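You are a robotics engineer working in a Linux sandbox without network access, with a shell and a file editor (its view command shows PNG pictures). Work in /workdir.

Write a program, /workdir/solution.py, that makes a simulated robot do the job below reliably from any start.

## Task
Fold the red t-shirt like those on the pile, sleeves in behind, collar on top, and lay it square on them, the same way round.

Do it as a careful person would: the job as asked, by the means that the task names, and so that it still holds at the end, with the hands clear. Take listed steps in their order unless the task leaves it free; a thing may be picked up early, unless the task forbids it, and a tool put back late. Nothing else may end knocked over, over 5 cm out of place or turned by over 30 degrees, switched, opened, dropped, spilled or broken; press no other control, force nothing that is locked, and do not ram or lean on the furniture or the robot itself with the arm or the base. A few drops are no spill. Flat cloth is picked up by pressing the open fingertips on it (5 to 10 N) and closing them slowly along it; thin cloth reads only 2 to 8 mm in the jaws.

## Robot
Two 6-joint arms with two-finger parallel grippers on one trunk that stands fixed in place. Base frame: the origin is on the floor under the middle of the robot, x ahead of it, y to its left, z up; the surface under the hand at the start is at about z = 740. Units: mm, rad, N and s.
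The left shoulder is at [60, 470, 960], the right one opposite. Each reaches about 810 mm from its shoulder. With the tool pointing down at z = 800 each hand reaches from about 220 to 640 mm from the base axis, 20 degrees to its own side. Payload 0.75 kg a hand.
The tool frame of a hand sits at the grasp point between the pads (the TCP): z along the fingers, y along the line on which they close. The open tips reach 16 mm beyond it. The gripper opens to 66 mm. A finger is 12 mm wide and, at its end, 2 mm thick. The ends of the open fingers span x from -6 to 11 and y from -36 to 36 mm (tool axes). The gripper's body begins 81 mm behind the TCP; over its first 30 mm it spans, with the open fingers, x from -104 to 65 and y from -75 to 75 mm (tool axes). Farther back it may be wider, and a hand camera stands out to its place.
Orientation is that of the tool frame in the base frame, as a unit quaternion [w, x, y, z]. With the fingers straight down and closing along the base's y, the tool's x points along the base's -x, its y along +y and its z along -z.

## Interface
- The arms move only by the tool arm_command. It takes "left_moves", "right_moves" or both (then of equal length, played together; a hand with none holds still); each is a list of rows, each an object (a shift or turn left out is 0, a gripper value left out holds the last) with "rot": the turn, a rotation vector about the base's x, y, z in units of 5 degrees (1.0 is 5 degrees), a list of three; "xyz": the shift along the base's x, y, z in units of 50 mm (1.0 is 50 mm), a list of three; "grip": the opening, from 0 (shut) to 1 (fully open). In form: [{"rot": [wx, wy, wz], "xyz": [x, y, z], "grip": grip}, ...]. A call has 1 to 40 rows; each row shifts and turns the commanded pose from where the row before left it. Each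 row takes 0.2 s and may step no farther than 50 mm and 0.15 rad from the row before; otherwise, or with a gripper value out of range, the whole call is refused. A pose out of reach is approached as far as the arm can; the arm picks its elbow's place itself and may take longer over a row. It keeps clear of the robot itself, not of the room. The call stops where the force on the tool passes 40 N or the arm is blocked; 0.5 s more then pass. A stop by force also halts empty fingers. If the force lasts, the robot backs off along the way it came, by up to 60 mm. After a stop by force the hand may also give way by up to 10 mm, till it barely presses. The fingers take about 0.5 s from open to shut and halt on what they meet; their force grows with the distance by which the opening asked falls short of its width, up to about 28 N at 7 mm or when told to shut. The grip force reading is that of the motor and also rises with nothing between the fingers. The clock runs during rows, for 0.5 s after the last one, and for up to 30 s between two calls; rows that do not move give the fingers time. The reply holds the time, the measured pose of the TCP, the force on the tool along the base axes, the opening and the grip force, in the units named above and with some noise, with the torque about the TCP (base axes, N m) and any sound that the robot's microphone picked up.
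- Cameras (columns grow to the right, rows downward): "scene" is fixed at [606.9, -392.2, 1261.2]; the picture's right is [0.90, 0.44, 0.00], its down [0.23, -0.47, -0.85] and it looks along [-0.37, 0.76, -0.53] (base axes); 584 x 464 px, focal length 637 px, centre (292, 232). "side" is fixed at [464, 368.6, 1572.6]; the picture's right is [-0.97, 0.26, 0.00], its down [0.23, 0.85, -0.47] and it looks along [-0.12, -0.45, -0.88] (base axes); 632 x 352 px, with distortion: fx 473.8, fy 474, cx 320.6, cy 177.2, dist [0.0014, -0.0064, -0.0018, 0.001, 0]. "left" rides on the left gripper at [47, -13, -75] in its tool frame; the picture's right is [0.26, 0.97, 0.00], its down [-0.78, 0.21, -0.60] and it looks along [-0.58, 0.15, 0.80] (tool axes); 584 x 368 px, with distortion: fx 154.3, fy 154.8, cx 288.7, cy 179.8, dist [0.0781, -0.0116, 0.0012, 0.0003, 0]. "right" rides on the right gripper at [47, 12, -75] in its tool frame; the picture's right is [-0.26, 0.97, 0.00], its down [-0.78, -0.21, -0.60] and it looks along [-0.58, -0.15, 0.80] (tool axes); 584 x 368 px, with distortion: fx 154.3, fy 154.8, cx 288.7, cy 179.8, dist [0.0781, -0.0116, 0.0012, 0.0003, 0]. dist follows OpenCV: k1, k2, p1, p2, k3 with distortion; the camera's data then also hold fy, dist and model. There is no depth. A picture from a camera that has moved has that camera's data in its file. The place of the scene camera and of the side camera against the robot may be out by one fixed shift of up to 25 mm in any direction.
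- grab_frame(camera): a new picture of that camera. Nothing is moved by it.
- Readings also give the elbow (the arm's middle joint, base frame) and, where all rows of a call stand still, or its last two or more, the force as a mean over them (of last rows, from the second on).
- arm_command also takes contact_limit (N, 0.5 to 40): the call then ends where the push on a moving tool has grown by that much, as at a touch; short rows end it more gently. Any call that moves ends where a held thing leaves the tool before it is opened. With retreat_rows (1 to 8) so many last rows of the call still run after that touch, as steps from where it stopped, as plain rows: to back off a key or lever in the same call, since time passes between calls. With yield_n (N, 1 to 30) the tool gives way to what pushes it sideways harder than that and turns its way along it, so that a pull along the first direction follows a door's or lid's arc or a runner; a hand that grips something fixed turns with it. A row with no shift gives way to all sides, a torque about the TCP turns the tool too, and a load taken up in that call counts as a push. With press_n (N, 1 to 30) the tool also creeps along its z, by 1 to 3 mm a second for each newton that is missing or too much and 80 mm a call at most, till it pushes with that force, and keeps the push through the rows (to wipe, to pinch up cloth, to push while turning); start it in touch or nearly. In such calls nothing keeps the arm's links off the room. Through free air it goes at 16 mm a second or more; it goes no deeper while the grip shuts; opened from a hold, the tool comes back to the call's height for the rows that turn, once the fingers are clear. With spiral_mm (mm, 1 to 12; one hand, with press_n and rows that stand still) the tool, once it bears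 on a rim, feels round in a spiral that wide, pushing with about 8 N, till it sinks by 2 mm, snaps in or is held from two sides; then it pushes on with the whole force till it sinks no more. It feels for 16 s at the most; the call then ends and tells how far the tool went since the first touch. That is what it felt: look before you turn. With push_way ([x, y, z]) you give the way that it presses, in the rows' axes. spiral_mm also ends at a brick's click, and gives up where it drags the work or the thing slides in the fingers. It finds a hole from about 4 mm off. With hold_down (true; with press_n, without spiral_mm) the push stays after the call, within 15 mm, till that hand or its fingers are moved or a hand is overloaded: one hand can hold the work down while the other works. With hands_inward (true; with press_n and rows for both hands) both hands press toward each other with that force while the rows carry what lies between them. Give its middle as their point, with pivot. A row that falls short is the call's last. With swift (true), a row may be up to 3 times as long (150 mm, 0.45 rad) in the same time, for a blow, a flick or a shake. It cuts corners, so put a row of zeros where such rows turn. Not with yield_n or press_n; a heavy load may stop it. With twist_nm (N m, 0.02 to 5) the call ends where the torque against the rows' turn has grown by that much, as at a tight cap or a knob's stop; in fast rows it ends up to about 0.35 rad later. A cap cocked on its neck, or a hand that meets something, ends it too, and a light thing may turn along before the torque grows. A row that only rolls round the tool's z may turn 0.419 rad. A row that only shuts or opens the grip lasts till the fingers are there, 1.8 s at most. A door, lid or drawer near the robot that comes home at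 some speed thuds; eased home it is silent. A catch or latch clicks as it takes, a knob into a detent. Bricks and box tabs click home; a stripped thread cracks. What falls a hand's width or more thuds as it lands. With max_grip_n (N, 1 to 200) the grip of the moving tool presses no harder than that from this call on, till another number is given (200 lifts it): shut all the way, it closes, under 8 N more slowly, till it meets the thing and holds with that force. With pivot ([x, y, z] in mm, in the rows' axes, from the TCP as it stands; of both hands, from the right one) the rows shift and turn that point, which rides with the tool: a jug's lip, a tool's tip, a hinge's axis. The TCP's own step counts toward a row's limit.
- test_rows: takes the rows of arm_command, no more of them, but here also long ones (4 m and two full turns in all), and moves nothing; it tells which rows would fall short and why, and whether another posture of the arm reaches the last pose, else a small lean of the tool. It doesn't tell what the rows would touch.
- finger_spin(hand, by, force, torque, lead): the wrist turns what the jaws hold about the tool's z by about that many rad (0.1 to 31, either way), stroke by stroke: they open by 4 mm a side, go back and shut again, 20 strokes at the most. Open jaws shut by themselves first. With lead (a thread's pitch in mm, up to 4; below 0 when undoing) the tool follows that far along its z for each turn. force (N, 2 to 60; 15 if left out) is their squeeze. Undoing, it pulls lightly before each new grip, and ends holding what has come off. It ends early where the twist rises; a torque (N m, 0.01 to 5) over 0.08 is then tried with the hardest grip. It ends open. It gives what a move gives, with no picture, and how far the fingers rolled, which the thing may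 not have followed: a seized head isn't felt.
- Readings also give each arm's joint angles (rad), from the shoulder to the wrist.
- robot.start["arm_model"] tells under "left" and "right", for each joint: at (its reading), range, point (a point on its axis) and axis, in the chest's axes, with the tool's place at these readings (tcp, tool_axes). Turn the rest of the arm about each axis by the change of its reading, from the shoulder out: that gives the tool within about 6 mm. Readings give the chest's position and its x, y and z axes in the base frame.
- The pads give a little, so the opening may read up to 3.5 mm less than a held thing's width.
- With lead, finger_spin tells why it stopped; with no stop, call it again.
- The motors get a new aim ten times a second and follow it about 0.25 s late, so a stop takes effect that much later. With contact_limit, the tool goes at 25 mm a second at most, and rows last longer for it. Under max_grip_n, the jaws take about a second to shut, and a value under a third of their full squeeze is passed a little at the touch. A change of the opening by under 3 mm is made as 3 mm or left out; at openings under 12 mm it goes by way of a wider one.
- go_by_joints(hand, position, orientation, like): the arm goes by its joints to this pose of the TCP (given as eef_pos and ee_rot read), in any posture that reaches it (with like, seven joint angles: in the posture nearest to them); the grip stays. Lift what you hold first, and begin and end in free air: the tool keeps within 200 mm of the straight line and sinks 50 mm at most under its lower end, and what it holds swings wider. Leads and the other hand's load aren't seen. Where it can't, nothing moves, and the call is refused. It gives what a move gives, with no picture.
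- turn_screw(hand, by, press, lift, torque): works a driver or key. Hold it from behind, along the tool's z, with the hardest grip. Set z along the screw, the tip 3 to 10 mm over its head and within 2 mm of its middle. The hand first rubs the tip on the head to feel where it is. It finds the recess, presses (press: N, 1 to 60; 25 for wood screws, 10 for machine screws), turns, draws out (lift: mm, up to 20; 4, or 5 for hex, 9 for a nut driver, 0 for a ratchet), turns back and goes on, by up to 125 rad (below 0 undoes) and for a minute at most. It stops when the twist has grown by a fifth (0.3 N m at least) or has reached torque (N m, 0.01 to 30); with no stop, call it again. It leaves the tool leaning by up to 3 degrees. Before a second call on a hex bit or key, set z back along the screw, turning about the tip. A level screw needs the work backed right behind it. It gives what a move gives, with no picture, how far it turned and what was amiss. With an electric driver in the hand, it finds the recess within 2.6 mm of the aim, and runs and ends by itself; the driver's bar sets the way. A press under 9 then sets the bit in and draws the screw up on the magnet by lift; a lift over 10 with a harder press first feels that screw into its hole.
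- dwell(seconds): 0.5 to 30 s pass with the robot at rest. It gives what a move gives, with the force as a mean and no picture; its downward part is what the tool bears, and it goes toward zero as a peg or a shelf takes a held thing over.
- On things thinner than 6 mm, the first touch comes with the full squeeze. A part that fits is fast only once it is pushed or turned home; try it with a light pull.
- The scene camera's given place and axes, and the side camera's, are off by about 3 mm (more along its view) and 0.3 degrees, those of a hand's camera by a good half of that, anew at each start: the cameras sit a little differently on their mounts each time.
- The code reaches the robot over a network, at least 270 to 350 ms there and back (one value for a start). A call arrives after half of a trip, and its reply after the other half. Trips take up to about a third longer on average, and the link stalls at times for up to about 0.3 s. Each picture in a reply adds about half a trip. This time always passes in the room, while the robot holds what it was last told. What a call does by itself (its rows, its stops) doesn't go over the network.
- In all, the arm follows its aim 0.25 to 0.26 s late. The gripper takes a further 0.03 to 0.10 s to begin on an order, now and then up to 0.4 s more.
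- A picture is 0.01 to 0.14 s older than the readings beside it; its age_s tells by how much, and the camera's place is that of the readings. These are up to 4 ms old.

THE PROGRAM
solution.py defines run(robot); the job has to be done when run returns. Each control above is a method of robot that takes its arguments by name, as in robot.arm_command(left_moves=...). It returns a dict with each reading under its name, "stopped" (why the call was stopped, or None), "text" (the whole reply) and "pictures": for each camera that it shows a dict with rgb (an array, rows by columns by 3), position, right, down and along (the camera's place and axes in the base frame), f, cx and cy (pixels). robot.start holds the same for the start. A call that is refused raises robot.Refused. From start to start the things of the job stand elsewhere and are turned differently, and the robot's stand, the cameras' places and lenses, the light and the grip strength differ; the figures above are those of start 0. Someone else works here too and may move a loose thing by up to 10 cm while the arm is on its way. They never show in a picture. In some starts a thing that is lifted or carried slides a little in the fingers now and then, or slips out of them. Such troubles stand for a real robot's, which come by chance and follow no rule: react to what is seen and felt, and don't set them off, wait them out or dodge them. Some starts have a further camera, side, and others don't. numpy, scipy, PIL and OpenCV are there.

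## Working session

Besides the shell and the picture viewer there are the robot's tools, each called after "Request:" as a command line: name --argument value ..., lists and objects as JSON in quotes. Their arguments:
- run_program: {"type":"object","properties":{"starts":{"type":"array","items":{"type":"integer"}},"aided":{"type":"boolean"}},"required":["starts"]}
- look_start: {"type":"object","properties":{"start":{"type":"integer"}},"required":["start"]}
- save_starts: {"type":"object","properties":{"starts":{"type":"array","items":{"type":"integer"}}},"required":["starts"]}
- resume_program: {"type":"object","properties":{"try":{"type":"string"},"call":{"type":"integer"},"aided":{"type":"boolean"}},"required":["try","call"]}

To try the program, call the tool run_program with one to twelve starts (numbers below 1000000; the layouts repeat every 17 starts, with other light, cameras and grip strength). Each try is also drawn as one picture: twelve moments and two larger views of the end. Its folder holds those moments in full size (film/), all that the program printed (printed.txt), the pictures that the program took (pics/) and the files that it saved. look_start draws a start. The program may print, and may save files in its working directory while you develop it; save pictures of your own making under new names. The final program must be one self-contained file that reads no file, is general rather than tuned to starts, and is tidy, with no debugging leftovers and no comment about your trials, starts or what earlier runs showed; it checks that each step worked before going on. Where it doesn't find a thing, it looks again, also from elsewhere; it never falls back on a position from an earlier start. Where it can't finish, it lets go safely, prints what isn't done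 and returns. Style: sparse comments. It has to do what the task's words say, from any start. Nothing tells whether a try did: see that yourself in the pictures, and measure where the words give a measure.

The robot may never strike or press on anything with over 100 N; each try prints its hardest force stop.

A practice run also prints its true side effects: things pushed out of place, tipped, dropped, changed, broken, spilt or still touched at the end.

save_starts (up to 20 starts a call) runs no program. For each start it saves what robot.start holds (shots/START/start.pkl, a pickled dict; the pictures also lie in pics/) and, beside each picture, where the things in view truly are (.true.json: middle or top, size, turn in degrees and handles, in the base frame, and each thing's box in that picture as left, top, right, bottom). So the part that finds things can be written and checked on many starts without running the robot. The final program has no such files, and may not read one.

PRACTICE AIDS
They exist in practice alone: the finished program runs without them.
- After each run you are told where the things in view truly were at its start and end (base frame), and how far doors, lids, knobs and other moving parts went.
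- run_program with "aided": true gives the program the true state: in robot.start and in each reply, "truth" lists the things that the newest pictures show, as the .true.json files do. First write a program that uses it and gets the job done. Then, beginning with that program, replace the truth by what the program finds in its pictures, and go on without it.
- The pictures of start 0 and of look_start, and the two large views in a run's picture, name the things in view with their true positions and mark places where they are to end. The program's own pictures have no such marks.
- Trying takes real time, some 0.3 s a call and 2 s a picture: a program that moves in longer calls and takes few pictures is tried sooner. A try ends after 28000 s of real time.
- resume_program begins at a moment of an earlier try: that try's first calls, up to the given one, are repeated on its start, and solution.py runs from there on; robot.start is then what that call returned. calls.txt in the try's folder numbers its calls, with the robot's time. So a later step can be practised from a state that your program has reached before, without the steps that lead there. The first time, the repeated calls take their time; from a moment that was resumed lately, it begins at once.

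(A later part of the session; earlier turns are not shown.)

```bash
cd /workdir && cat runs/022_start1/log.txt | cut -c1-260 | tail -120; cat runs/022_start1/printed.txt
```

```text
  TRUTH {'name': 'folded red t-shirt', 'centre': [413.0, 577.0, 750.0], 'yaw': -81.0}
  hover        t=35.4 real=146  | l [349.6 292.3 834.8] e[3.9 0.3 7.8] Fz 1.7 w 45.6 0.0 | r [ 359.5 -132.2  833.3] e[1.2 1.7 6.3] Fz 2.3 w 46.0 0.1
  gone 0 0 10227
  pinch        t=37.7 real=155  | l [347.  289.9 756.7] e[ 1.3 -2.1  4.7] Fz 16.7 w 45.2 0.1 | r [ 360.3 -131.5  758.4] e[2.  2.4 6.4] Fz 15.9 w 46.2 0.5
  pinch        t=47.1 real=331  | l [344.9 290.8 756.9] e[-0.8 -1.2  7.3] Fz 9.1 w 4.4 32.6 | r [ 358.6 -131.9  758.4] e[0.3 2.  8.8] Fz 6.7 w 3.6 13.5
  fold_side    t=49.7 real=391  | l [488.7 301.3 939.9] e[-6.8  0.9 -6.1] Fz -2.0 w 4.4 32.9 | r [ 506.8 -132.1  936.7] e[-1.5  1.3 -9.3] Fz -3.2 w 3.4 13.5
  fold_side    t=52.7 real=454  | l [295.9 297.8 776. ] e[-4.7  3.2 -8. ] Fz -2.9 w 4.4 32.2 | r [ 310.4 -145.8  767.6] e[ -3.   -6.6 -16.4] Fz -2.9 w 3.4 14.1
  let_go       t=58.7 real=521  | l [294.7 297.9 776.5] e[-5.9  3.3 -8.5] Fz -2.4 w 26.4 0.0 | r [ 309.5 -146.1  768.6] e[ -3.9  -6.9 -16.4] Fz -2.9 w 26.4 0.1
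  let_go       t=60.3 real=529  | l [291.9 300.8 843.1] e[ -8.7   6.2 -11.9] Fz -3.9 w 26.4 0.1 | r [ 309.9 -145.9  836.6] e[ -3.5  -6.7 -18.4] Fz -3.4 w 26.4 0.1
  shoot        t=63.7 real=531  | l [ 426.7  419.4 1125.4] e[-3.3 -0.6 -4.6] Fz -3.5 w 0.0 23.2 | r [ 402.5 -247.6 1117.4] e[  2.5   2.4 -12.6] Fz -2.4 w 0.0 22.7
SHIRT look 1 [373.   85.9  92.2   0.5  92.1  91.6  89.5 100.  100.  100. ] [0.98, 0.99, 0.0]  table [ 178.2  871.  -197.9  754.    -0.7]
  TRUTH {'name': 'red t-shirt', 'centre': [414.0, 102.0, 744.0], 'corners': [[275.0, 308.0, 743.0], [295.0, -159.0, 745.0], [569.0, -151.0, 743.0], [646.0, 240.0, 742.0]], 'top_z': 761.0, 'own_corners': [[360.0, -159.0, 742.0], [569.0, -151.0, 743.0], [646.0, 
  TRUTH {'name': 'folded red t-shirt', 'centre': [402.0, 564.0, 771.0], 'yaw': -78.0}
  TRUTH {'name': 'folded red t-shirt', 'centre': [413.0, 577.0, 750.0], 'yaw': -81.0}
  hover        t=68.6 real=540  | l [458.1 298.1 827.3] e[0.2 0.8 0.3] Fz 2.7 w 45.6 0.1 | r [ 470.9 -131.7  820.6] e[-1.5 -3.3 -6.4] Fz 0.8 w 45.6 0.0
  gone 0 0 8667
  pinch        t=70.6 real=546  | l [458.2 297.3 756.8] e[ 0.3 -0.   4.8] Fz 10.4 w 45.6 0.0 | r [ 472.5 -126.4  758.5] e[0.1 2.  6.5] Fz 8.7 w 45.8 1.2
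  pinch        t=75.2 real=614  | l [457.  297.1 756.7] e[-0.9 -0.2  7.1] Fz 7.7 w 3.2 30.5 | r [ 473.  -124.7  758.5] e[0.6 3.7 8.9] Fz 8.3 w 2.8 32.7
  fold_side    t=77.8 real=666  | l [323.1 295.9 938.2] e[ 0.2 -0.8 -7.8] Fz 0.2 w 3.0 30.6 | r [ 339.8 -136.9  926.8] e[  2.2   0.1 -19.2] Fz -1.2 w 2.8 33.8
  fold_side    t=80.4 real=721  | l [449.6 302.6 782.7] e[-8.2  1.3 -1.3] Fz 0.9 w 3.0 30.8 | r [ 466.9 -132.9  775.3] e[-5.6 -0.5 -8.7] Fz 0.9 w 2.8 33.3
  let_go       t=82.4 real=751  | l [452.2 303.1 781.7] e[-5.6  1.8 -3.3] Fz 0.3 w 26.0 0.0 | r [ 468.1 -134.5  775.2] e[-4.4 -2.1 -9.8] Fz 1.3 w 25.8 0.1
  let_go       t=84.0 real=769  | l [449.8 304.4 835.1] e[ -8.    3.1 -19.9] Fz -3.9 w 26.0 0.0 | r [ 465.2 -136.9  823.9] e[ -7.3  -4.5 -31.1] Fz -2.8 w 25.8 0.1
  shoot        t=87.4 real=773  | l [ 432.3  419.6 1117.6] e[  2.3  -0.4 -12.4] Fz -2.5 w 0.0 25.6 | r [ 405.  -247.2 1110. ] e[  5.    2.8 -20. ] Fz -2.3 w 0.0 26.2
SHIRT look 2 [386.2  84.5  90.6   1.6  91.4  94.   93.2  95.9  87.5  89.3] [0.98, 0.97, 0.0]  table [ 178.2  871.  -197.9  754.    -0.7]
  TRUTH {'name': 'red t-shirt', 'centre': [388.0, 101.0, 747.0], 'corners': [[291.0, 308.0, 750.0], [299.0, -157.0, 742.0], [493.0, -152.0, 751.0], [476.0, 315.0, 742.0]], 'top_z': 765.0, 'own_corners': [[366.0, -156.0, 742.0], [427.0, -153.0, 742.0], [337.0, 
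  TRUTH {'name': 'folded red t-shirt', 'centre': [402.0, 564.0, 771.0], 'yaw': -78.0}
  TRUTH {'name': 'folded red t-shirt', 'centre': [413.0, 577.0, 750.0], 'yaw': -81.0}
  hover        t=94.3 real=784  | l [374.2 197.  830.6] e[-0.8  2.6  0.6] Fz 1.2 w 33.0 0.1 | r [386.7 -38.  823.2] e[-0.7 -2.5 -6.8] Fz 0.9 w 33.0 0.0
  gone 0 0 253
  slide        t=96.4 real=798  | l [378.1 192.5 759.2] e[ 3.1 -1.9  7.2] Fz 15.9 w 33.2 1.2 | r [390.  -33.  759.3] e[2.6 2.5 7.3] Fz 8.6 w 33.0 0.2
  slide        t=101.0 real=909  | l [564.7  13.3 760.4] e[-0.7 -1.   8.4] Fz 6.8 w 32.8 0.1 | r [339.6  24.4 758.8] e[4.2 1.9 6.8] Fz 8.6 w 33.0 0.3
  slide        t=102.8 real=942  | l [559.3  17.2 810.7] e[ -5.4   3.9 -39.7] Fz -1.4 w 33.0 0.1 | r [332.7  17.5 814. ] e[ -6.9  -6.9 -34.8] Fz -3.2 w 33.0 0.1
  shoot        t=108.4 real=947  | l [ 434.7  421.  1111.8] e[  4.7   1.  -18.2] Fz -3.0 w 0.0 26.1 | r [ 399.7 -248.1 1110.6] e[ -0.3   1.9 -19.4] Fz -1.7 w 0.0 26.1
SHIRT look 2 [444.2   9.7  -4.1   3.9  98.4  95.7  94.4  95.6  83.5  87.7] [0.97, 0.97, 0.0]  table [ 178.2  871.  -197.9  754.    -0.7]
  TRUTH {'name': 'red t-shirt', 'centre': [472.0, 13.0, 747.0], 'corners': [[220.0, -75.0, 760.0], [676.0, -92.0, 741.0], [686.0, 94.0, 750.0], [223.0, 124.0, 747.0]], 'top_z': 763.0, 'own_corners': [[217.0, 60.0, 742.0], [221.0, -30.0, 742.0], [600.0, 56.0, 7
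  TRUTH {'name': 'folded red t-shirt', 'centre': [402.0, 564.0, 771.0], 'yaw': -78.0}
  TRUTH {'name': 'folded red t-shirt', 'centre': [413.0, 577.0, 750.0], 'yaw': -81.0}
  hover        t=114.3 real=959  | l [322.7  24.7 820.3] e[-1.8  6.4 -9.7] Fz 1.2 w 33.0 0.0 | r [548.9 -12.9 817.7] e[ -4.3  -4.8 -12.3] Fz 0.5 w 33.0 0.1
  gone 224 224 7140
  slide        t=116.3 real=974  | l [326.6  15.9 756.9] e[ 2.1 -2.4  4.9] Fz 4.8 w 33.2 0.4 | r [555.4  -4.5 766.2] e[ 2.2  3.6 14.2] Fz 9.9 w 32.8 0.0
  slide        t=119.0 real=1035  | l [341.  -75.1 757.4] e[ 6.  -2.7  5.4] Fz 9.9 w 33.2 0.4 | r [562.  -67.9 763.8] e[-3.  13.7 11.8] Fz 9.9 w 32.2 0.0
  slide        t=120.8 real=1057  | l [335.2 -72.5 811.5] e[ -5.8   2.6 -35.9] Fz -1.7 w 33.0 0.1 | r [557.1 -80.3 816.3] e[ -4.9 -12.4 -37.5] Fz -2.7 w 33.0 0.0
  shoot        t=125.5 real=1061  | l [ 425.2  416.6 1121.8] e[-4.8 -3.4 -8.2] Fz -3.5 w 0.0 26.3 | r [ 408.7 -258.  1113. ] e[  8.7  -8.  -17. ] Fz -2.4 w 0.0 25.6
SHIRT look 2 [457.6 -64.3   1.7   6.7  98.6  97.   94.4  90.7  90.7  84.9] [0.98, 0.95, 0.0]  table [ 178.2  871.  -197.9  754.    -0.7]
  TRUTH {'name': 'red t-shirt', 'centre': [479.0, -62.0, 747.0], 'corners': [[227.0, 22.0, 749.0], [236.0, -169.0, 757.0], [692.0, -143.0, 741.0], [676.0, 42.0, 750.0]], 'top_z': 763.0, 'own_corners': [[229.0, -40.0, 742.0], [235.0, -100.0, 742.0], [597.0, -7.
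  TRUTH {'name': 'folded red t-shirt', 'centre': [402.0, 564.0, 771.0], 'yaw': -78.0}
  TRUTH {'name': 'folded red t-shirt', 'centre': [413.0, 577.0, 750.0], 'yaw': -81.0}
  shoot        t=130.3 real=1068  | l [ 371.2  576.8 1149.9] e[  1.5  -2.7 -15.1] Fz -2.6 w 0.0 25.5
PILE [399.  566.1  10.2 224.2 207.8] [0.96, 0.98] truth {'top': [402.0, 564.0, 12.0], 'bot': [413.0, 577.0, 9.0]}
  hover        t=134.3 real=1074  | l [406.6 510.1 850.8] e[-2.1 -1.8 -1.2] Fz 1.8 w 66.0 0.1
  gone 0 0 0
  draw_out     t=136.7 real=1078  | l [408.2 510.4 792.1] e[-0.5 -1.5  2.1] Fz 12.5 w 66.0 0.2
  draw_out     t=142.5 real=1088  | l [409.3 393.6 789.9] e[ 0.6  7.7 -0.1] Fz 17.7 w 65.6 0.1
  draw_out     t=144.1 real=1092  | l [397.6 387.5 847.2] e[-11.7  -6.1 -22.7] Fz -4.3 w 66.0 0.0
  shoot        t=147.5 real=1096  | l [ 367.8  445.8 1151.2] e[ -1.2  -9.2 -13.8] Fz -4.5 w 0.0 23.1
PILE [393.  446.4  10.2 223.9 208.1] [0.96, 0.98] truth {'top': [395.0, 444.0, 11.0], 'bot': [406.0, 457.0, 9.0]}
  hover        t=151.7 real=1103  | l [414.9 298.5 853.5] e[-3.7 -6.2 -7.5] Fz 0.8 w 66.0 0.1
  gone 0 0 0
  shove        t=154.0 real=1106  | l [419.1 301.6 768.6] e[ 0.5 -3.1  2.6] Fz 2.3 w 66.0 0.1
  shove        t=156.2 real=1109  | l [405.7 354.5 756.8] e[-3.6 -1.4 -9.2] Fz -0.1 w 66.0 0.0
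PUSHED [389.4 466.1  10.2]
  shove        t=158.4 real=1111  | l [405.5 340.6 857.9] e[ -7.4   4.4 -18.1] Fz -3.9 w 66.0 0.1
  shoot        t=161.8 real=1115  | l [ 361.7  482.3 1153.6] e[  2.3   1.2 -11.4] Fz -3.7 w 0.0 22.9
PILE [380.  479.5  13.7 226.3 204.9] [0.96, 0.98] truth {'top': [381.0, 478.0, 16.0], 'bot': [396.0, 482.0, 12.0]}
  hover        t=165.8 real=1123  | l [347.6 620.1 861. ] e[1.7 0.7 0. ] Fz 2.0 w 66.0 0.1
  gone 0 0 2323
  shove        t=168.2 real=1126  | l [345.  620.5 765.3] e[-0.9  1.1 -0.7] Fz 1.7 w 66.0 0.1
  shove        t=173.2 real=1135  | l [380.3 299.6 764.1] e[-2.6  3.7 -1.9] Fz 4.4 w 66.0 0.1
PUSHED [377.  184.1  -3. ]
  shove        t=175.4 real=1137  | l [376.6 316.4 860.1] e[ -7.3   0.5 -15.9] Fz -3.9 w 66.0 0.1
  shoot        t=178.8 real=1141  | l [ 347.9  196.8 1160.2] e[ 0.9 -2.3 -4.8] Fz -5.9 w 0.0 25.7 | r [ 407.4 -259.3 1120.9] e[ 7.4 -9.3 -9.1] Fz 0.4 w 0.0 25.5
PILE [393.1 183.    2.9 224.9 212.8] [0.96, 0.97] truth {'top': [393.0, 186.0, 5.0], 'bot': [411.0, 199.0, 3.0]}
  hover        t=184.2 real=1149  | l [544.5 192.1 852.8] e[-6.4  1.  -8.2] Fz 0.9 w 66.0 0.1
  gone 0 0 2706
  shove        t=186.4 real=1153  | l [554.8 188.8 771.8] e[ 3.9 -2.3  5.8] Fz 1.6 w 66.0 0.0
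  shove        t=188.8 real=1158  | l [486.7 182.3 756. ] e[  5.7   8.4 -10. ] Fz 2.8 w 66.0 0.2
PUSHED [355.2 180.5  -3. ]
  shove        t=191.0 real=1160  | l [498.1 175.8 849.4] e[ -2.9   3.  -26.6] Fz -4.1 w 66.0 0.1
  shoot        t=195.2 real=1166  | l [ 333.9  191.5 1150.4] e[  8.7  -4.  -14.6] Fz -3.3 w 0.0 23.1 | r [ 406.7 -259.5 1121.6] e[ 6.7 -9.5 -8.4] Fz 0.7 w 0.0 25.4
PILE [342.5 179.4   2.1 225.8 211.6] [0.96, 0.98] truth {'top': [343.0, 178.0, 5.0], 'bot': [359.0, 189.0, 2.0]}
  shoot        t=200.3 real=1177  | l [ 432.1  421.3 1127.3] e[ 2.1  1.3 -2.7] Fz -0.9 w 0.0 22.3 | r [ 406.9 -259.4 1121.7] e[ 6.9 -9.4 -8.3] Fz 0.4 w 0.0 25.7
SHIRT look 2 [452.1 -66.9   1.9  10.7 105.   98.4  96.2  89.   89.2  83.5] [0.98, 0.96, 1.5]  table [ 178.2  871.  -197.9  754.    -0.7]
  TRUTH {'name': 'red t-shirt', 'centre': [479.0, -62.0, 747.0], 'corners': [[227.0, 22.0, 749.0], [236.0, -169.0, 757.0], [692.0, -143.0, 741.0], [676.0, 42.0, 750.0]], 'top_z': 763.0, 'own_corners': [[229.0, -40.0, 742.0], [235.0, -100.0, 742.0], [597.0, -7.
  TRUTH {'name': 'folded red t-shirt', 'centre': [343.0, 178.0, 771.0], 'yaw': -85.0}
  hover        t=208.3 real=1195  | l [453.5 -10.8 822.2] e[ 1.   5.3 -4.8] Fz 2.3 w 60.0 0.0 | r [ 457.5 -118.9  821. ] e[  2.1 -10.8  -6. ] Fz 0.9 w 60.0 0.0
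  gone 0 0 3026
  pinch        t=210.6 real=1209  | l [454.4 -18.6 754.3] e[ 1.9 -2.5  2.3] Fz 0.9 w 60.0 0.0 | r [ 459.  -107.5  759. ] e[3.6 0.6 7. ] Fz 9.3 w 60.0 0.2
  pinch        t=220.6 real=1406  | l [456.5 -22.5 751.1] e[ 4.  -6.4  1.9] Fz 7.3 w 6.4 11.0 | r [ 459.1 -104.4  758.8] e[3.7 3.7 9.6] Fz 8.5 w 6.8 9.8
  fold_onto_pile t=224.2 real=1472  | l [ 495.1  231.2 1023. ] e[ -0.5  -1.8 -21. ] Fz 0.6 w 6.2 9.9 | r [ 497.6  136.8 1024.2] e[ -1.5  -0.3 -19.8] Fz -0.6 w 6.4 8.4
  TRUTH {'name': 'red t-shirt', 'centre': [510.0, 194.0, 924.0], 'corners': [[478.0, 272.0, 977.0], [491.0, 100.0, 1014.0], [534.0, 114.0, 970.0], [548.0, 272.0, 819.0]], 'top_z': 1042.0, 'own_corners': [[500.0, 238.0, 788.0], [523.0, 174.0, 806.0], [516.0, 23
  TRUTH {'name': 'folded red t-shirt', 'centre': [343.0, 178.0, 771.0], 'yaw': -85.0}
  TRUTH {'name': 'folded red t-shirt', 'centre': [359.0, 189.0, 750.0], 'yaw': -88.0}
  fold_onto_pile t=227.8 real=1567  | l [249.7 223.9 833.6] e[-0.1 -0.2 -0.4] Fz 1.8 w 6.2 10.1 | r [254.8 126.1 828.4] e[ 1.5 -2.  -5.6] Fz 1.9 w 6.4 8.0
  let_go       t=229.4 real=1592  | l [248.8 224.5 832.8] e[-1.   0.4 -2.2] Fz 0.1 w 26.2 0.0 | r [254.1 125.8 826.5] e[ 0.8 -2.3 -8.5] Fz 1.9 w 26.4 0.0
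  let_go       t=231.0 real=1632  | l [244.3 229.8 891. ] e[ -5.5   5.7 -14. ] Fz -3.8 w 26.2 0.0 | r [252.1 121.8 866.1] e[ -1.2  -6.3 -38.9] Fz -2.4 w 26.4 0.0
  shoot        t=237.6 real=1644  | l [ 310.1  196.2 1157.5] e[-2.4  1.8 -7.5] Fz -5.1 w 0.0 24.1 | r [ 402.9 -247.2 1114.8] e[  2.9   2.8 -15.2] Fz -2.6 w 0.0 23.3
  trace_end over [11.5 -4.9  4.8 -3.1] stray 6.5
  TRUTH {'name': 'red t-shirt', 'centre': [340.0, 189.0, 796.0], 'corners': [[229.0, 269.0, 802.0], [238.0, 86.0, 800.0], [469.0, 106.0, 795.0], [441.0, 294.0, 803.0]], 'top_z': 817.0, 'own_corners': [[459.0, 252.0, 789.0], [461.0, 150.0, 790.0], [373.0, 245.0
  TRUTH {'name': 'folded red t-shirt', 'centre': [343.0, 178.0, 771.0], 'yaw': -85.0}
  TRUTH {'name': 'folded red t-shirt', 'centre': [359.0, 189.0, 750.0], 'yaw': -88.0}
PILE [344.9 186.3   4.4 235.7 202.3] [0.99, 0.98] truth {'top': [343.0, 178.0, 5.0], 'bot': [359.0, 189.0, 2.0]}
  hover        t=242.7 real=1656  | l [352.3  42.3 849.9] e[ -4.    4.5 -10.3] Fz -0.9 w 66.0 0.0
  gone 0 0 0
  shove        t=244.9 real=1660  | l [356.2  35.6 769.4] e[-0.1 -2.2  4.2] Fz 0.8 w 66.0 0.0
  shove        t=248.9 real=1755  | l [362.5 256.8 758.8] e[-2.5 -2.1 -6.4] Fz 0.3 w 66.0 0.0
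PUSHED [368.  375.8  -1.5]
  shove        t=251.1 real=1762  | l [362.4 243.3 860.4] e[ -2.1   4.4 -14.8] Fz -3.7 w 66.0 0.0
  shoot        t=254.5 real=1765  | l [ 342.8  387.  1159.7] e[ 4.8 -3.8 -5.3] Fz -4.1 w 0.0 25.6
PILE [329.3 386.4   7.6 236.3 206.2] [0.94, 0.99] truth {'top': [329.0, 375.0, 7.0], 'bot': [346.0, 381.0, 6.0]}
  hover        t=258.7 real=1771  | l [348.1 242.3 859.5] e[-0.8  3.6 -0.7] Fz 0.5 w 66.0 0.0
  gone 0 0 0
  shove        t=261.2 real=1774  | l [351.7 234.9 767.2] e[ 2.8 -3.8  2. ] Fz 1.8 w 66.0 0.1
  shove        t=265.0 real=1844  | l [358.6 433.4 759.4] e[-2.9 -3.4 -5.8] Fz -3.2 w 66.0 0.0
PUSHED [340.8 551.9  10.2]
  shove        t=267.1 real=1872  | l [357.7 417.9 863.2] e[ -7.3   0.8 -12. ] Fz -4.9 w 66.0 0.0
  shoot        t=270.5 real=1912  | l [ 309.2  564.8 1162.9] e[-1.6 -2.1 -2.1] Fz -5.2 w 0.0 25.7
PILE [304.7 554.7  21.2 236.  204.9] [0.94, 0.98] truth {'top': [309.0, 544.0, 21.0], 'bot': [321.0, 550.0, 19.0]}
HOME [399.  566.1  10.2] [-94.3 -11.4  11. ]
  withdraw     t=273.3 real=1947  | l [ 309.3  564.9 1163.5] e[-1.5 -2.  -1.5] Fz -3.9 w 0.0 26.0 | r [ 403.  -248.4 1119.6] e[  3.    1.6 -10.4] Fz -0.4 w 0.0 23.2
NOT DONE the pile is not back in its place
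Not done: the pile is not back in its place
```

```bash
cd /workdir && ls runs | awk -F_ '{print $1}' | uniq -c | tail -6; for d in runs/020_start* runs/021_start*; do echo == $d; grep -v '^  [a-z_]* *t=' $d/log.txt | cut -c1-170 | head -14; done | head -190
```

```text
     12 017
     12 018
     12 019
      4 020
      8 021
     12 022
== runs/020_start14
LAYOUT 14 {} cams ['scene', 'right', 'left', 'side']
PILES start {'top': array([491., 593.,   2., 771.]), 'bot': array([500., 598.,  -1., 750.])}
PILES drag {'top': array([490., 563.,   5., 771.]), 'bot': array([500., 587.,   1., 750.])}
PILES drag u {'top': array([523., 567.,   7., 771.]), 'bot': array([533., 593.,   3., 750.])}
== runs/020_start2
LAYOUT 2 {} cams ['scene', 'right', 'left', 'side']
PILES start {'top': array([375., 581.,   7., 771.]), 'bot': array([387., 590.,   4., 750.])}
PILES drag {'top': array([379., 547.,   8., 771.]), 'bot': array([386., 581.,   5., 750.])}
PILES drag u {'top': array([412., 553.,   8., 771.]), 'bot': array([418., 587.,   5., 750.])}
== runs/020_start4
LAYOUT 4 {} cams ['scene', 'right', 'left', 'side']
PILES start {'top': array([417., 566.,  -3., 771.]), 'bot': array([426., 566.,  -6., 750.])}
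PILES drag {'top': array([414., 532.,  -4., 771.]), 'bot': array([423., 554.,  -7., 750.])}
PILES drag u {'top': array([450., 534.,  -4., 771.]), 'bot': array([458., 555.,  -6., 750.])}
== runs/020_start7
LAYOUT 7 {} cams ['scene', 'right', 'left', 'side']
PILES start {'top': array([450., 574.,  -2., 771.]), 'bot': array([459., 576.,  -4., 750.])}
PILES drag {'top': array([447., 541.,   0., 771.]), 'bot': array([453., 558.,  -2., 750.])}
PILES drag u {'top': array([483., 544.,   0., 771.]), 'bot': array([490., 560.,  -3., 750.])}
== runs/021_start1
LAYOUT 1 {} cams ['scene', 'right', 'left', 'side']
PILES start ('top', [402.0, 564.0, 12.0, 771.0]) ('bot', [413.0, 577.0, 9.0, 750.0]) [-11. -13.   3.  21.]
PILES pressed ('top', [416.0, 516.0, 12.0, 767.0]) ('bot', [426.0, 529.0, 10.0, 750.0]) [-10. -13.   2.  17.]
PILES drag -v ('top', [415.0, 511.0, 14.0, 771.0]) ('bot', [425.0, 525.0, 11.0, 750.0]) [-10. -14.   3.  21.]
PILES pressed ('top', [427.0, 463.0, 14.0, 767.0]) ('bot', [436.0, 478.0, 11.0, 750.0]) [ -9. -15.   3.  17.]
PILES drag -v ('top', [425.0, 459.0, 16.0, 771.0]) ('bot', [435.0, 475.0, 12.0, 750.0]) [-10. -16.   4.  21.]
PILES pressed ('top', [406.0, 550.0, 15.0, 767.0]) ('bot', [416.0, 565.0, 12.0, 750.0]) [-10. -15.   3.  17.]
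PILES drag +v ('top', [400.0, 553.0, 15.0, 771.0]) ('bot', [410.0, 568.0, 12.0, 750.0]) [-10. -15.   3.  21.]
PILES pressed ('top', [471.0, 569.0, 14.0, 767.0]) ('bot', [481.0, 583.0, 10.0, 750.0]) [-10. -14.   4.  17.]
PILES drag +u ('top', [470.0, 568.0, 14.0, 771.0]) ('bot', [481.0, 583.0, 11.0, 750.0]) [-11. -15.   3.  21.]
PILES pressed ('top', [405.0, 556.0, 15.0, 768.0]) ('bot', [415.0, 570.0, 12.0, 750.0]) [-10. -14.   3.  18.]
PILES drag -u ('top', [397.0, 553.0, 17.0, 771.0]) ('bot', [410.0, 569.0, 13.0, 750.0]) [-13. -16.   4.  21.]
== runs/021_start14
LAYOUT 14 {} cams ['scene', 'right', 'left', 'side']
PILES start ('top', [491.0, 593.0, 2.0, 771.0]) ('bot', [500.0, 598.0, -1.0, 750.0]) [-9. -5.  3. 21.]
PILES pressed ('top', [493.0, 546.0, 6.0, 768.0]) ('bot', [503.0, 574.0, 2.0, 750.0]) [-10. -28.   4.  18.]
PILES drag -v ('top', [490.0, 542.0, 6.0, 771.0]) ('bot', [500.0, 570.0, 1.0, 750.0]) [-10. -28.   5.  21.]
PILES pressed ('top', [492.0, 494.0, 8.0, 768.0]) ('bot', [503.0, 524.0, 3.0, 750.0]) [-11. -30.   5.  18.]
PILES drag -v ('top', [489.0, 490.0, 7.0, 771.0]) ('bot', [500.0, 520.0, 2.0, 750.0]) [-11. -30.   5.  21.]
PILES pressed ('top', [485.0, 582.0, 5.0, 768.0]) ('bot', [494.0, 591.0, 1.0, 750.0]) [-9. -9.  4. 18.]
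PILES drag +v ('top', [481.0, 584.0, 5.0, 771.0]) ('bot', [489.0, 592.0, 0.0, 750.0]) [-8. -8.  5. 21.]
PILES pressed ('top', [555.0, 587.0, 6.0, 768.0]) ('bot', [560.0, 596.0, 1.0, 750.0]) [-5. -9.  5. 18.]
PILES drag +u ('top', [555.0, 587.0, 6.0, 771.0]) ('bot', [560.0, 596.0, 1.0, 750.0]) [-5. -9.  5. 21.]
PILES pressed ('top', [482.0, 584.0, 5.0, 768.0]) ('bot', [486.0, 592.0, 0.0, 750.0]) [-4. -8.  5. 18.]
PILES drag -u ('top', [479.0, 584.0, 4.0, 771.0]) ('bot', [483.0, 592.0, 0.0, 750.0]) [-4. -8.  4. 21.]
== runs/021_start2
LAYOUT 2 {} cams ['scene', 'right', 'left', 'side']
PILES start ('top', [375.0, 581.0, 7.0, 771.0]) ('bot', [387.0, 590.0, 4.0, 750.0]) [-12.  -9.   3.  21.]
PILES pressed ('top', [383.0, 531.0, 8.0, 768.0]) ('bot', [393.0, 558.0, 5.0, 750.0]) [-10. -27.   3.  18.]
PILES drag -v ('top', [381.0, 528.0, 8.0, 771.0]) ('bot', [391.0, 556.0, 5.0, 750.0]) [-10. -28.   3.  21.]
PILES pressed ('top', [387.0, 478.0, 7.0, 768.0]) ('bot', [397.0, 506.0, 5.0, 750.0]) [-10. -28.   2.  18.]
PILES drag -v ('top', [383.0, 476.0, 7.0, 771.0]) ('bot', [394.0, 503.0, 4.0, 750.0]) [-11. -27.   3.  21.]
PILES pressed ('top', [371.0, 569.0, 7.0, 768.0]) ('bot', [382.0, 595.0, 4.0, 750.0]) [-11. -26.   3.  18.]
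PILES drag +v ('top', [368.0, 571.0, 7.0, 771.0]) ('bot', [378.0, 597.0, 4.0, 750.0]) [-10. -26.   3.  21.]
PILES pressed ('top', [439.0, 580.0, 7.0, 768.0]) ('bot', [449.0, 607.0, 4.0, 750.0]) [-10. -27.   3.  18.]
PILES drag +u ('top', [439.0, 580.0, 7.0, 771.0]) ('bot', [449.0, 607.0, 4.0, 750.0]) [-10. -27.   3.  21.]
PILES pressed ('top', [373.0, 573.0, 7.0, 768.0]) ('bot', [383.0, 599.0, 4.0, 750.0]) [-10. -26.   3.  18.]
PILES drag -u ('top', [362.0, 571.0, 6.0, 771.0]) ('bot', [374.0, 597.0, 3.0, 750.0]) [-12. -26.   3.  21.]
== runs/021_start3
LAYOUT 3 {} cams ['scene', 'right', 'left', 'side']
PILES start ('top', [411.0, 574.0, 1.0, 771.0]) ('bot', [420.0, 577.0, -2.0, 750.0]) [-9. -3.  3. 21.]
PILES pressed ('top', [414.0, 523.0, 1.0, 768.0]) ('bot', [423.0, 527.0, -2.0, 750.0]) [-9. -4.  3. 18.]
PILES drag -v ('top', [411.0, 519.0, 0.0, 771.0]) ('bot', [420.0, 524.0, -2.0, 750.0]) [-9. -5.  2. 21.]
PILES pressed ('top', [413.0, 471.0, 0.0, 768.0]) ('bot', [422.0, 475.0, -2.0, 750.0]) [-9. -4.  2. 18.]
PILES drag -v ('top', [412.0, 469.0, -1.0, 771.0]) ('bot', [421.0, 474.0, -3.0, 750.0]) [-9. -5.  2. 21.]
PILES pressed ('top', [411.0, 561.0, 0.0, 768.0]) ('bot', [420.0, 566.0, -2.0, 750.0]) [-9. -5.  2. 18.]
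PILES drag +v ('top', [409.0, 565.0, -1.0, 771.0]) ('bot', [419.0, 568.0, -3.0, 750.0]) [-10.  -3.   2.  21.]
PILES pressed ('top', [484.0, 567.0, -1.0, 768.0]) ('bot', [493.0, 570.0, -2.0, 750.0]) [-9. -3.  1. 18.]
PILES drag +u ('top', [483.0, 567.0, -1.0, 771.0]) ('bot', [493.0, 570.0, -3.0, 750.0]) [-10.  -3.   2.  21.]
PILES pressed ('top', [418.0, 566.0, -2.0, 768.0]) ('bot', [428.0, 568.0, -4.0, 750.0]) [-10.  -2.   2.  18.]
PILES drag -u ('top', [409.0, 565.0, -4.0, 771.0]) ('bot', [420.0, 566.0, -5.0, 750.0]) [-11.  -1.   1.  21.]
== runs/021_start4
LAYOUT 4 {} cams ['scene', 'right', 'left', 'side']
PILES start ('top', [417.0, 566.0, -3.0, 771.0]) ('bot', [426.0, 566.0, -6.0, 750.0]) [-9.  0.  3. 21.]
PILES pressed ('top', [417.0, 518.0, -4.0, 768.0]) ('bot', [427.0, 556.0, -7.0, 750.0]) [-10. -38.   3.  18.]
PILES drag -v ('top', [413.0, 513.0, -4.0, 771.0]) ('bot', [423.0, 551.0, -7.0, 750.0]) [-10. -38.   3.  21.]
PILES pressed ('top', [415.0, 465.0, -5.0, 768.0]) ('bot', [425.0, 503.0, -8.0, 750.0]) [-10. -38.   3.  18.]
PILES drag -v ('top', [411.0, 461.0, -5.0, 771.0]) ('bot', [422.0, 499.0, -8.0, 750.0]) [-11. -38.   3.  21.]
PILES pressed ('top', [419.0, 551.0, -5.0, 768.0]) ('bot', [430.0, 588.0, -8.0, 750.0]) [-11. -37.   3.  18.]
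PILES drag +v ('top', [414.0, 554.0, -6.0, 771.0]) ('bot', [427.0, 590.0, -9.0, 750.0]) [-13. -36.   3.  21.]
PILES pressed ('top', [489.0, 553.0, -6.0, 768.0]) ('bot', [502.0, 590.0, -9.0, 750.0]) [-13. -37.   3.  18.]
PILES drag +u ('top', [488.0, 552.0, -6.0, 771.0]) ('bot', [501.0, 589.0, -9.0, 750.0]) [-13. -37.   3.  21.]
PILES pressed ('top', [422.0, 556.0, -8.0, 768.0]) ('bot', [490.0, 588.0, -9.0, 750.0]) [-68. -32.   1.  18.]
PILES drag -u ('top', [412.0, 556.0, -8.0, 771.0]) ('bot', [481.0, 589.0, -9.0, 750.0]) [-69. -33.   1.  21.]
== runs/021_start7
LAYOUT 7 {} cams ['scene', 'right', 'left', 'side']
PILES start ('top', [450.0, 574.0, -2.0, 771.0]) ('bot', [459.0, 576.0, -4.0, 750.0]) [-9. -2.  2. 21.]
PILES pressed ('top', [454.0, 531.0, -1.0, 767.0]) ('bot', [462.0, 534.0, -4.0, 750.0]) [-8. -3.  3. 17.]
PILES drag -v ('top', [446.0, 521.0, 0.0, 771.0]) ('bot', [455.0, 525.0, -3.0, 750.0]) [-9. -4.  3. 21.]
PILES pressed ('top', [453.0, 477.0, 0.0, 767.0]) ('bot', [461.0, 482.0, -3.0, 750.0]) [-8. -5.  3. 17.]
PILES drag -v ('top', [446.0, 469.0, 1.0, 771.0]) ('bot', [454.0, 475.0, -1.0, 750.0]) [-8. -6.  2. 21.]
PILES pressed ('top', [457.0, 558.0, 0.0, 767.0]) ('bot', [464.0, 562.0, -2.0, 750.0]) [-7. -4.  2. 17.]
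PILES drag +v ('top', [447.0, 566.0, -1.0, 771.0]) ('bot', [455.0, 569.0, -4.0, 750.0]) [-8. -3.  3. 21.]
PILES pressed ('top', [523.0, 566.0, -1.0, 767.0]) ('bot', [531.0, 569.0, -4.0, 750.0]) [-8. -3.  3. 17.]
PILES drag +u ('top', [520.0, 564.0, -1.0, 771.0]) ('bot', [529.0, 568.0, -3.0, 750.0]) [-9. -4.  2. 21.]
PILES pressed ('top', [466.0, 568.0, -2.0, 768.0]) ('bot', [474.0, 571.0, -4.0, 750.0]) [-8. -3.  2. 18.]
PILES drag -u ('top', [444.0, 567.0, -2.0, 771.0]) ('bot', [460.0, 570.0, -5.0, 750.0]) [-16.  -3.   3.  21.]
== runs/021_start8
LAYOUT 8 {} cams ['scene', 'right', 'left', 'side']
PILES start ('top', [398.0, 556.0, 1.0, 771.0]) ('bot', [407.0, 560.0, -1.0, 750.0]) [-9. -4.  2. 21.]
PILES pressed ('top', [402.0, 509.0, 7.0, 767.0]) ('bot', [414.0, 525.0, 3.0, 750.0]) [-12. -16.   4.  17.]
PILES drag -v ('top', [399.0, 506.0, 7.0, 771.0]) ('bot', [412.0, 523.0, 3.0, 750.0]) [-13. -17.   4.  21.]
PILES pressed ('top', [400.0, 458.0, 8.0, 768.0]) ('bot', [412.0, 477.0, 5.0, 750.0]) [-12. -19.   3.  18.]
PILES drag -v ('top', [396.0, 454.0, 8.0, 771.0]) ('bot', [408.0, 473.0, 5.0, 750.0]) [-12. -19.   3.  21.]
PILES pressed ('top', [393.0, 548.0, 7.0, 768.0]) ('bot', [406.0, 566.0, 4.0, 750.0]) [-13. -18.   3.  18.]
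PILES drag +v ('top', [389.0, 553.0, 7.0, 771.0]) ('bot', [402.0, 570.0, 3.0, 750.0]) [-13. -17.   4.  21.]
PILES pressed ('top', [462.0, 555.0, 8.0, 768.0]) ('bot', [474.0, 573.0, 4.0, 750.0]) [-12. -18.   4.  18.]
PILES drag +u ('top', [462.0, 554.0, 7.0, 771.0]) ('bot', [473.0, 572.0, 4.0, 750.0]) [-11. -18.   3.  21.]
PILES pressed ('top', [396.0, 553.0, 4.0, 767.0]) ('bot', [407.0, 567.0, 0.0, 750.0]) [-11. -14.   4.  17.]
PILES drag -u ('top', [386.0, 552.0, 3.0, 771.0]) ('bot', [397.0, 566.0, 0.0, 750.0]) [-11. -14.   3.  21.]
== runs/021_start9
LAYOUT 9 {} cams ['scene', 'right', 'left', 'side']
PILES start ('top', [388.0, 559.0, 1.0, 771.0]) ('bot', [397.0, 563.0, -1.0, 750.0]) [-9. -4.  2. 21.]
PILES pressed ('top', [387.0, 505.0, 4.0, 768.0]) ('bot', [398.0, 516.0, 1.0, 750.0]) [-11. -11.   3.  18.]
PILES drag -v ('top', [386.0, 503.0, 5.0, 771.0]) ('bot', [397.0, 515.0, 2.0, 750.0]) [-11. -12.   3.  21.]
PILES pressed ('top', [384.0, 448.0, 7.0, 768.0]) ('bot', [397.0, 462.0, 4.0, 750.0]) [-13. -14.   3.  18.]
PILES drag -v ('top', [382.0, 447.0, 7.0, 771.0]) ('bot', [394.0, 461.0, 4.0, 750.0]) [-12. -14.   3.  21.]
PILES pressed ('top', [376.0, 544.0, 2.0, 769.0]) ('bot', [386.0, 553.0, -1.0, 750.0]) [-10.  -9.   3.  19.]
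PILES drag +v ('top', [374.0, 545.0, 2.0, 771.0]) ('bot', [384.0, 554.0, -1.0, 750.0]) [-10.  -9.   3.  21.]
PILES pressed ('top', [446.0, 547.0, 3.0, 769.0]) ('bot', [442.0, 555.0, -1.0, 750.0]) [ 4. -8.  4. 19.]
PILES drag +u ('top', [446.0, 546.0, 3.0, 771.0]) ('bot', [442.0, 555.0, -1.0, 750.0]) [ 4. -9.  4. 21.]
PILES pressed ('top', [370.0, 546.0, 2.0, 768.0]) ('bot', [378.0, 554.0, -1.0, 750.0]) [-8. -8.  3. 18.]
PILES drag -u ('top', [368.0, 545.0, 2.0, 771.0]) ('bot', [376.0, 553.0, -1.0, 750.0]) [-8. -8.  3. 21.]
```

```bash
cd /workdir && for d in runs/022_start*; do echo == $d; grep -A0 '^PILE\|^PUSHED\|draw_out' $d/log.txt | cut -c1-150 | sed -n '3,8p'; done
```

```text
== runs/022_start0
PILE [462.  547.2  16.  223.2 208.9] [0.97, 0.99] truth {'top': [463.0, 547.0, 18.0], 'bot': [473.0, 560.0, 16.0]}
--
  draw_out     t=137.8 real=1029  | l [477.7 492.4 793.5] e[ 0.5 -2.   3.5] Fz 12.1 w 66.0 0.3
  draw_out     t=143.2 real=1037  | l [480.9 396.6 792.4] e[3.7 9.5 2.4] Fz 17.5 w 65.3 0.1
  draw_out     t=144.8 real=1040  | l [469.8 386.3 842.6] e[-11.1 -10.3 -29.8] Fz -2.9 w 66.0 0.1
--
== runs/022_start1
PILE [399.7 564.5  10.6 225.4 208.5] [0.96, 0.98] truth {'top': [402.0, 564.0, 12.0], 'bot': [413.0, 577.0, 9.0]}
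--
PILE [399.  566.1  10.2 224.2 207.8] [0.96, 0.98] truth {'top': [402.0, 564.0, 12.0], 'bot': [413.0, 577.0, 9.0]}
--
  draw_out     t=136.7 real=1078  | l [408.2 510.4 792.1] e[-0.5 -1.5  2.1] Fz 12.5 w 66.0 0.2
  draw_out     t=142.5 real=1088  | l [409.3 393.6 789.9] e[ 0.6  7.7 -0.1] Fz 17.7 w 65.6 0.1
== runs/022_start11
PILE [415.7 552.4   8.8 223.7 207.7] [0.96, 0.98] truth {'top': [417.0, 552.0, 10.0], 'bot': [428.0, 565.0, 7.0]}
--
  draw_out     t=137.0 real=1098  | l [425.7 497.3 791.2] e[ 1.6 -0.8  1.2] Fz 15.2 w 65.5 0.0
  draw_out     t=142.7 real=1108  | l [428.4 394.1 790.7] e[4.3 8.4 0.7] Fz 16.7 w 65.7 0.0
  draw_out     t=144.3 real=1112  | l [418.  388.8 849.1] e[-10.4  -5.3 -21.6] Fz -3.7 w 65.9 0.0
--
== runs/022_start12
PILE [532.9 555.8   7.5 220.9 207.8] [0.96, 0.99] truth {'top': [533.0, 557.0, 9.0], 'bot': [545.0, 569.0, 6.0]}
--
  draw_out     t=134.6 real=972  | l [543.  500.4 794.3] e[ 2.9 -0.9  4.3] Fz 6.2 w 65.7 0.0
  draw_out     t=140.3 real=983  | l [549.2 397.9 790.8] e[ 9.1 12.4  0.8] Fz 17.3 w 66.0 0.1
  draw_out     t=141.9 real=986  | l [533.6 387.1 831.6] e[-15.6 -10.8 -39.2] Fz -3.3 w 66.0 0.1
--
== runs/022_start14
PILE [488.6 591.2   0.7 223.3 205.4] [0.97, 0.99] truth {'top': [491.0, 593.0, 2.0], 'bot': [500.0, 598.0, -1.0]}
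--
  draw_out     t=146.0 real=1227  | l [491.2 534.1 792.8] e[ 1.9 -2.1  2.8] Fz 7.3 w 65.5 0.0
  draw_out     t=152.3 real=1237  | l [497.4 397.6 791. ] e[ 8.1 12.6  1. ] Fz 23.6 w 65.9 0.3
  draw_out     t=154.1 real=1240  | l [480.5 387.  837. ] e[-16.9 -10.6 -34. ] Fz -3.9 w 65.9 0.1
--
== runs/022_start16
PILE [497.8 562.2  -5.2 223.5 209.2] [0.97, 0.97] truth {'top': [500.0, 564.0, -4.0], 'bot': [509.0, 563.0, -6.0]}
--
  draw_out     t=140.5 real=1270  | l [492.4 505.8 792.9] e[-0.4 -1.7  2.9] Fz 10.2 w 65.7 0.1
  draw_out     t=146.4 real=1281  | l [493.3 394.3 791.5] e[0.5 9.1 1.5] Fz 12.1 w 65.9 0.4
  draw_out     t=148.3 real=1284  | l [483.3 388.8 847.5] e[-10.   -5.5 -24. ] Fz -2.6 w 65.7 0.2
--
== runs/022_start2
PILE [370.9 578.7   5.  223.6 208. ] [0.96, 0.98] truth {'top': [375.0, 581.0, 7.0], 'bot': [387.0, 590.0, 4.0]}
--
  draw_out     t=131.2 real=965  | l [377.8 522.5 792.3] e[ 2.2 -1.4  2.3] Fz 2.7 w 66.1 0.1
  draw_out     t=137.3 real=975  | l [378.1 392.5 791.5] e[2.5 7.3 1.5] Fz 19.6 w 66.1 0.2
  draw_out     t=139.0 real=979  | l [371.  387.2 854.5] e[ -7.1  -5.3 -17. ] Fz -3.1 w 66.1 0.1
--
== runs/022_start4
PILE [418.5 565.9  -4.4 224.6 206.8] [0.95, 0.97] truth {'top': [417.0, 566.0, -3.0], 'bot': [426.0, 566.0, -6.0]}
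--
  draw_out     t=127.0 real=1004  | l [415.7 510.5 793.8] e[ 1.5 -0.6  3.8] Fz 10.2 w 65.5 0.0
  draw_out     t=132.8 real=1015  | l [419.7 393.7 792.2] e[5.5 8.5 2.2] Fz 18.4 w 65.9 0.3
  draw_out     t=134.4 real=1019  | l [407.3 389.8 846.5] e[-12.4  -3.9 -25.7] Fz -4.1 w 65.9 0.0
--
== runs/022_start5
PILE [500.6 554.1  18.9 223.1 208.5] [0.97, 0.98] truth {'top': [503.0, 555.0, 20.0], 'bot': [511.0, 567.0, 18.0]}
--
  draw_out     t=135.3 real=1003  | l [520.5 501.2 794.2] e[ 2.1 -0.9  4.2] Fz 7.4 w 65.8 0.0
  draw_out     t=141.0 real=1014  | l [525.8 399.  790.8] e[ 7.4 11.   0.8] Fz 17.1 w 65.7 0.0
  draw_out     t=142.7 real=1018  | l [512.9 389.3 838.6] e[-12.9  -9.7 -32.2] Fz -3.5 w 66.0 0.0
--
== runs/022_start7
PILE [453.3 574.6  -3.2 223.8 207.4] [0.95, 0.97] truth {'top': [450.0, 574.0, -2.0], 'bot': [459.0, 576.0, -4.0]}
--
  draw_out     t=129.7 real=1029  | l [450.4 517.4 793.5] e[ 0.1 -2.3  3.5] Fz 11.6 w 65.9 0.0
  draw_out     t=135.7 real=1037  | l [447.9 391.2 779.6] e[ -2.4   6.1 -10.4] Fz 11.9 w 65.9 0.0
  draw_out     t=137.3 real=1040  | l [440.9 387.5 837. ] e[ -7.   -3.7 -22.6] Fz -3.5 w 65.9 0.1
--
== runs/022_start8
PILE [397.6 555.4  -0.1 222.9 206. ] [0.97, 0.99] truth {'top': [398.0, 556.0, 1.0], 'bot': [407.0, 560.0, -1.0]}
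--
  draw_out     t=134.5 real=1084  | l [400.  498.1 792.2] e[ 2.4 -2.3  2.2] Fz 9.6 w 65.9 0.1
  draw_out     t=140.1 real=1094  | l [399.9 392.6 791.1] e[2.3 7.6 1.1] Fz 17.4 w 65.9 0.0
  draw_out     t=141.8 real=1098  | l [392.3 386.4 853.7] e[ -7.6  -6.2 -17.4] Fz -3.2 w 65.9 0.1
--
== runs/022_start9
PILE [385.1 558.2  -0.1 222.6 206.7] [0.97, 0.98] truth {'top': [388.0, 559.0, 1.0], 'bot': [397.0, 563.0, -1.0]}
--
  draw_out     t=138.9 real=1135  | l [386.6 502.8 792.6] e[ 1.6 -0.4  2.6] Fz 15.9 w 66.0 0.0
  draw_out     t=144.5 real=1147  | l [388.8 392.5 792. ] e[3.8 7.5 2. ] Fz 18.2 w 65.8 0.0
  draw_out     t=146.2 real=1152  | l [378.5 387.6 850.8] e[-10.3  -4.9 -21.2] Fz -4.9 w 66.0 0.1
--
```

```bash
cd /workdir && cat vis.py | head -40; ls runs/022_start1/pics | head -30; cat psim.py
```

```text
import cv2,numpy as np,json,pickle
def proj(p,P):
    P=np.asarray(P,float); d=P-np.asarray(p['position'])
    x=d@np.asarray(p['right']);y=d@np.asarray(p['down']);z=d@np.asarray(p['along'])
    ok=z>1; z=np.where(ok,z,1); x=x/z;y=y/z
    if 'dist' in p:
        k1,k2,p1,p2,k3=p['dist']; r2=x*x+y*y; ok&=r2<5.5
        s=1+k1*r2+k2*r2**2+k3*r2**3
        x,y=x*s+2*p1*x*y+p2*(r2+2*x*x),y*s+p1*(r2+2*y*y)+2*p2*x*y
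    u=p['f']*x+p['cx'];v=p.get('fy',p['f'])*y+p['cy']
    return np.where(ok,u,-1e4),np.where(ok,v,-1e4)
def top(p,z=742,x0=100,x1=900,y0=-300,y1=850,s=1.0,grid=True):
    xs=np.arange(x1,x0,-s);ys=np.arange(y1,y0,-s)
    X,Y=np.meshgrid(xs,ys,indexing='ij')
    u,v=proj(p,np.stack([X,Y,np.full_like(X,z)],-1))
    im=cv2.remap(np.ascontiguousarray(p['rgb'][...,::-1]),u.astype('f4'),v.astype('f4'),cv2.INTER_CUBIC)
    if grid:
        g=im.copy()
        for x in range(int(np.ceil(x0/100))*100,int(x1),100):
            r=int((x1-x)/s);cv2.line(g,(0,r),(im.shape[1],r),(255,255,0),1);cv2.putText(im,str(x),(2,r-2),0,.4,(255,255,0));cv2.putText(g,str(x),(2,r-2),0,.4,(255,255,0))
        for y in range(int(np.ceil(y0/100))*100,int(y1),100):
            c=int((y1-y)/s);cv2.line(g,(c,0),(c,im.shape[0]),(255,255,0),1);cv2.putText(im,str(y),(c+2,im.shape[0]-4),0,.4,(255,255,0));cv2.putText(g,str(y),(c+2,im.shape[0]-4),0,.4,(255,255,0))
        im=cv2.addWeighted(im,.7,g,.3,0)
    return im
def load(f):
    p=json.load(open(f[:-4]+'.json'));p['rgb']=cv2.imread(f)[...,::-1].copy();return p
000_left.json
000_left.png
000_right.json
000_right.png
000_scene.json
000_scene.png
000_side.json
000_side.png
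002_left.json
002_left.png
003_right.json
003_right.png
004_scene.json
004_scene.png
006_left.json
006_left.png
007_right.json
007_right.png
008_scene.json
008_scene.png
009_side.json
009_side.png
010_side.json
010_side.png
012_left.json
012_left.png
013_scene.json
013_scene.png
014_side.json
014_side.png
import numpy as np,glob,re,sys
from scipy.optimize import least_squares
way=lambda d:np.array([np.cos(np.radians(d)),np.sin(np.radians(d))])
wrap=lambda d:(d+180)%360-180
to_base=lambda q,p:np.asarray(q,float)@np.array([way(p[2]),way(p[2]+90)])+p[:2]
to_own=lambda q,p:(np.asarray(q,float)-p[:2])@np.array([way(p[2]),way(p[2]+90)]).T
def sim(p,hand,side,P,eps=0,step=4.):
    """p: true pose; hand: list of (x,y,push heading); P: dict. compliant contacts, quasi-static"""
    p=np.array(p,float);hand=np.array(hand);L=np.r_[0,np.cumsum(np.linalg.norm(np.diff(hand[:,:2],axis=0),axis=1))]
    half=P['hw'] if side%180 else P['hl'];prev=None
    for s in np.linspace(0,L[-1],int(L[-1]/step)+2):
        h=np.array([np.interp(s,L,c) for c in hand.T]);F=h[:2]+np.outer([-35,35],way(h[2]+eps+90))
        if prev is None: prev=F
        for it in range(3):
          for k in (0,1):
            fr=np.r_[to_base((P['u0'],0),p),p[2]+side];a,b=to_own(F[k],fr);a0,b0=to_own(F[k],p+(0,0,side))
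            if abs(b0)>125: continue
            u=-b0*np.sign(side) if side%180 else 0
            tap=(P['tn']*max(-u,0)+P['tf']*max(u,0)) if side%180 else P['te']*abs(b0)
            pen=a0+half-tap
            if pen<=0: continue
            sl=((P['tn'] if u<0 else P['tf']) if side%180 else P['te'])*np.sign(b0)
            n=np.array([1,-sl])/np.hypot(1,sl);t=np.array([-n[1],n[0]])
            J=np.array([[1,0,-b/P['c']],[0,1,a/P['c']]]);M=J@J.T
            dv=to_own(F[k],fr)-to_own(prev[k],fr);want=pen*n+(t*(dv@t) if it==0 else 0)
            f=np.linalg.solve(M,want)
            if abs(f@t)>P['mu']*(f@n):
                d=n+np.sign(f@t)*P['mu']*t;f=d*pen/max(n@M@d,.2)
            tw=J.T@f;c=to_base(tw[:2],fr);th=p[2]+np.degrees(tw[2]/P['c']);p=np.r_[c-P['u0']*way(th),th]
        prev=F
    return p
def load(run,skip=(7,)):
    D=[]
    for d in glob.glob(f'runs/{run:03d}_start*'):
        n=int(d.split('start')[1]);last=None;pend=None;soft=0;bad=0
        if n in skip: continue
        for l in open(d+'/log.txt'):
            if 'fold_onto' in l: soft=1
            if 'shove' in l and 'stopped' in l: bad=1
            if l.startswith('PUSHED'): pend=np.array(l.split('[')[1].split(']')[0].split(),float)
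            if l.startswith('PILE'):
                per=np.array(l.split('[')[1].split(']')[0].split(),float)[:3];t=eval(l.split('truth')[1])
                if 'bot' not in t: continue
                b=np.array(t['bot'])
                if pend is not None and not bad: D.append((n,soft,last[0],pend,last[1],b))
                last=(per,b);pend=None;bad=0
    return D
def oldpath(per,end):
    turn=end[2]-per[2];side=90*round(wrap(np.degrees(np.arctan2(*(end-per)[1::-1]))-per[2]-turn/2)/90);side=180 if side==-180 else side
    ch=per+(0,0,side+turn/2);A,S=to_own(end[:2],ch);H=[]
    for t,g in [(0,32)]+[(t,0) for t in np.linspace(0,1,9)]:
        c=to_base((t*A,t*S-np.radians(turn)*A*t*(1-t)/2),ch);d=per[2]+t*turn+side;H.append(np.r_[c-((112 if side%180 else 126)+g)*way(d),d])
    return H,side
if __name__=='__main__':
    np.set_printoptions(suppress=True,precision=1,linewidth=200)
    D=load(22);N=sorted({d[0] for d in D});K=['hw','hl','c','mu','u0','tn','tf','te']
    x0=np.r_[112,130,100,.2,0,.05,0,0,np.zeros(len(N))];sp=np.r_[10,10,40,.3,10,.05,.05,.05,np.full(len(N),3)]
    def res(x,show=0):
        P=dict(zip(K,x));P['mu']=abs(P['mu']);R=[]
        for n,soft,per,end,b0,b1 in D:
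            H,side=oldpath(per,end);p=sim(b0,H,side,P,x[len(K)+N.index(n)],8.);e=np.r_[to_own(p[:2],b1),p[2]-b1[2]];R+=list(e/(4,4,1.5))
            if show: print(n,soft,side,'len',np.linalg.norm((end-per)[:2]).round(),'turn',round(end[2]-per[2]),'actual turn',b1[2]-b0[2],'err',e)
        return np.r_[R,(x-x0)/sp]
    r=least_squares(res,x0,diff_step=None,x_scale=sp,loss='soft_l1',max_nfev=25,jac=lambda x:np.array([(res(x+.15*s*e)-res(x-.15*s*e))/(.3*s) for s,e in zip(sp,np.eye(len(x)))]).T)
    res(r.x,1);print({k:round(v,3) for k,v in zip(K,r.x)},dict(zip(N,r.x[len(K):].round(1).tolist())))
```

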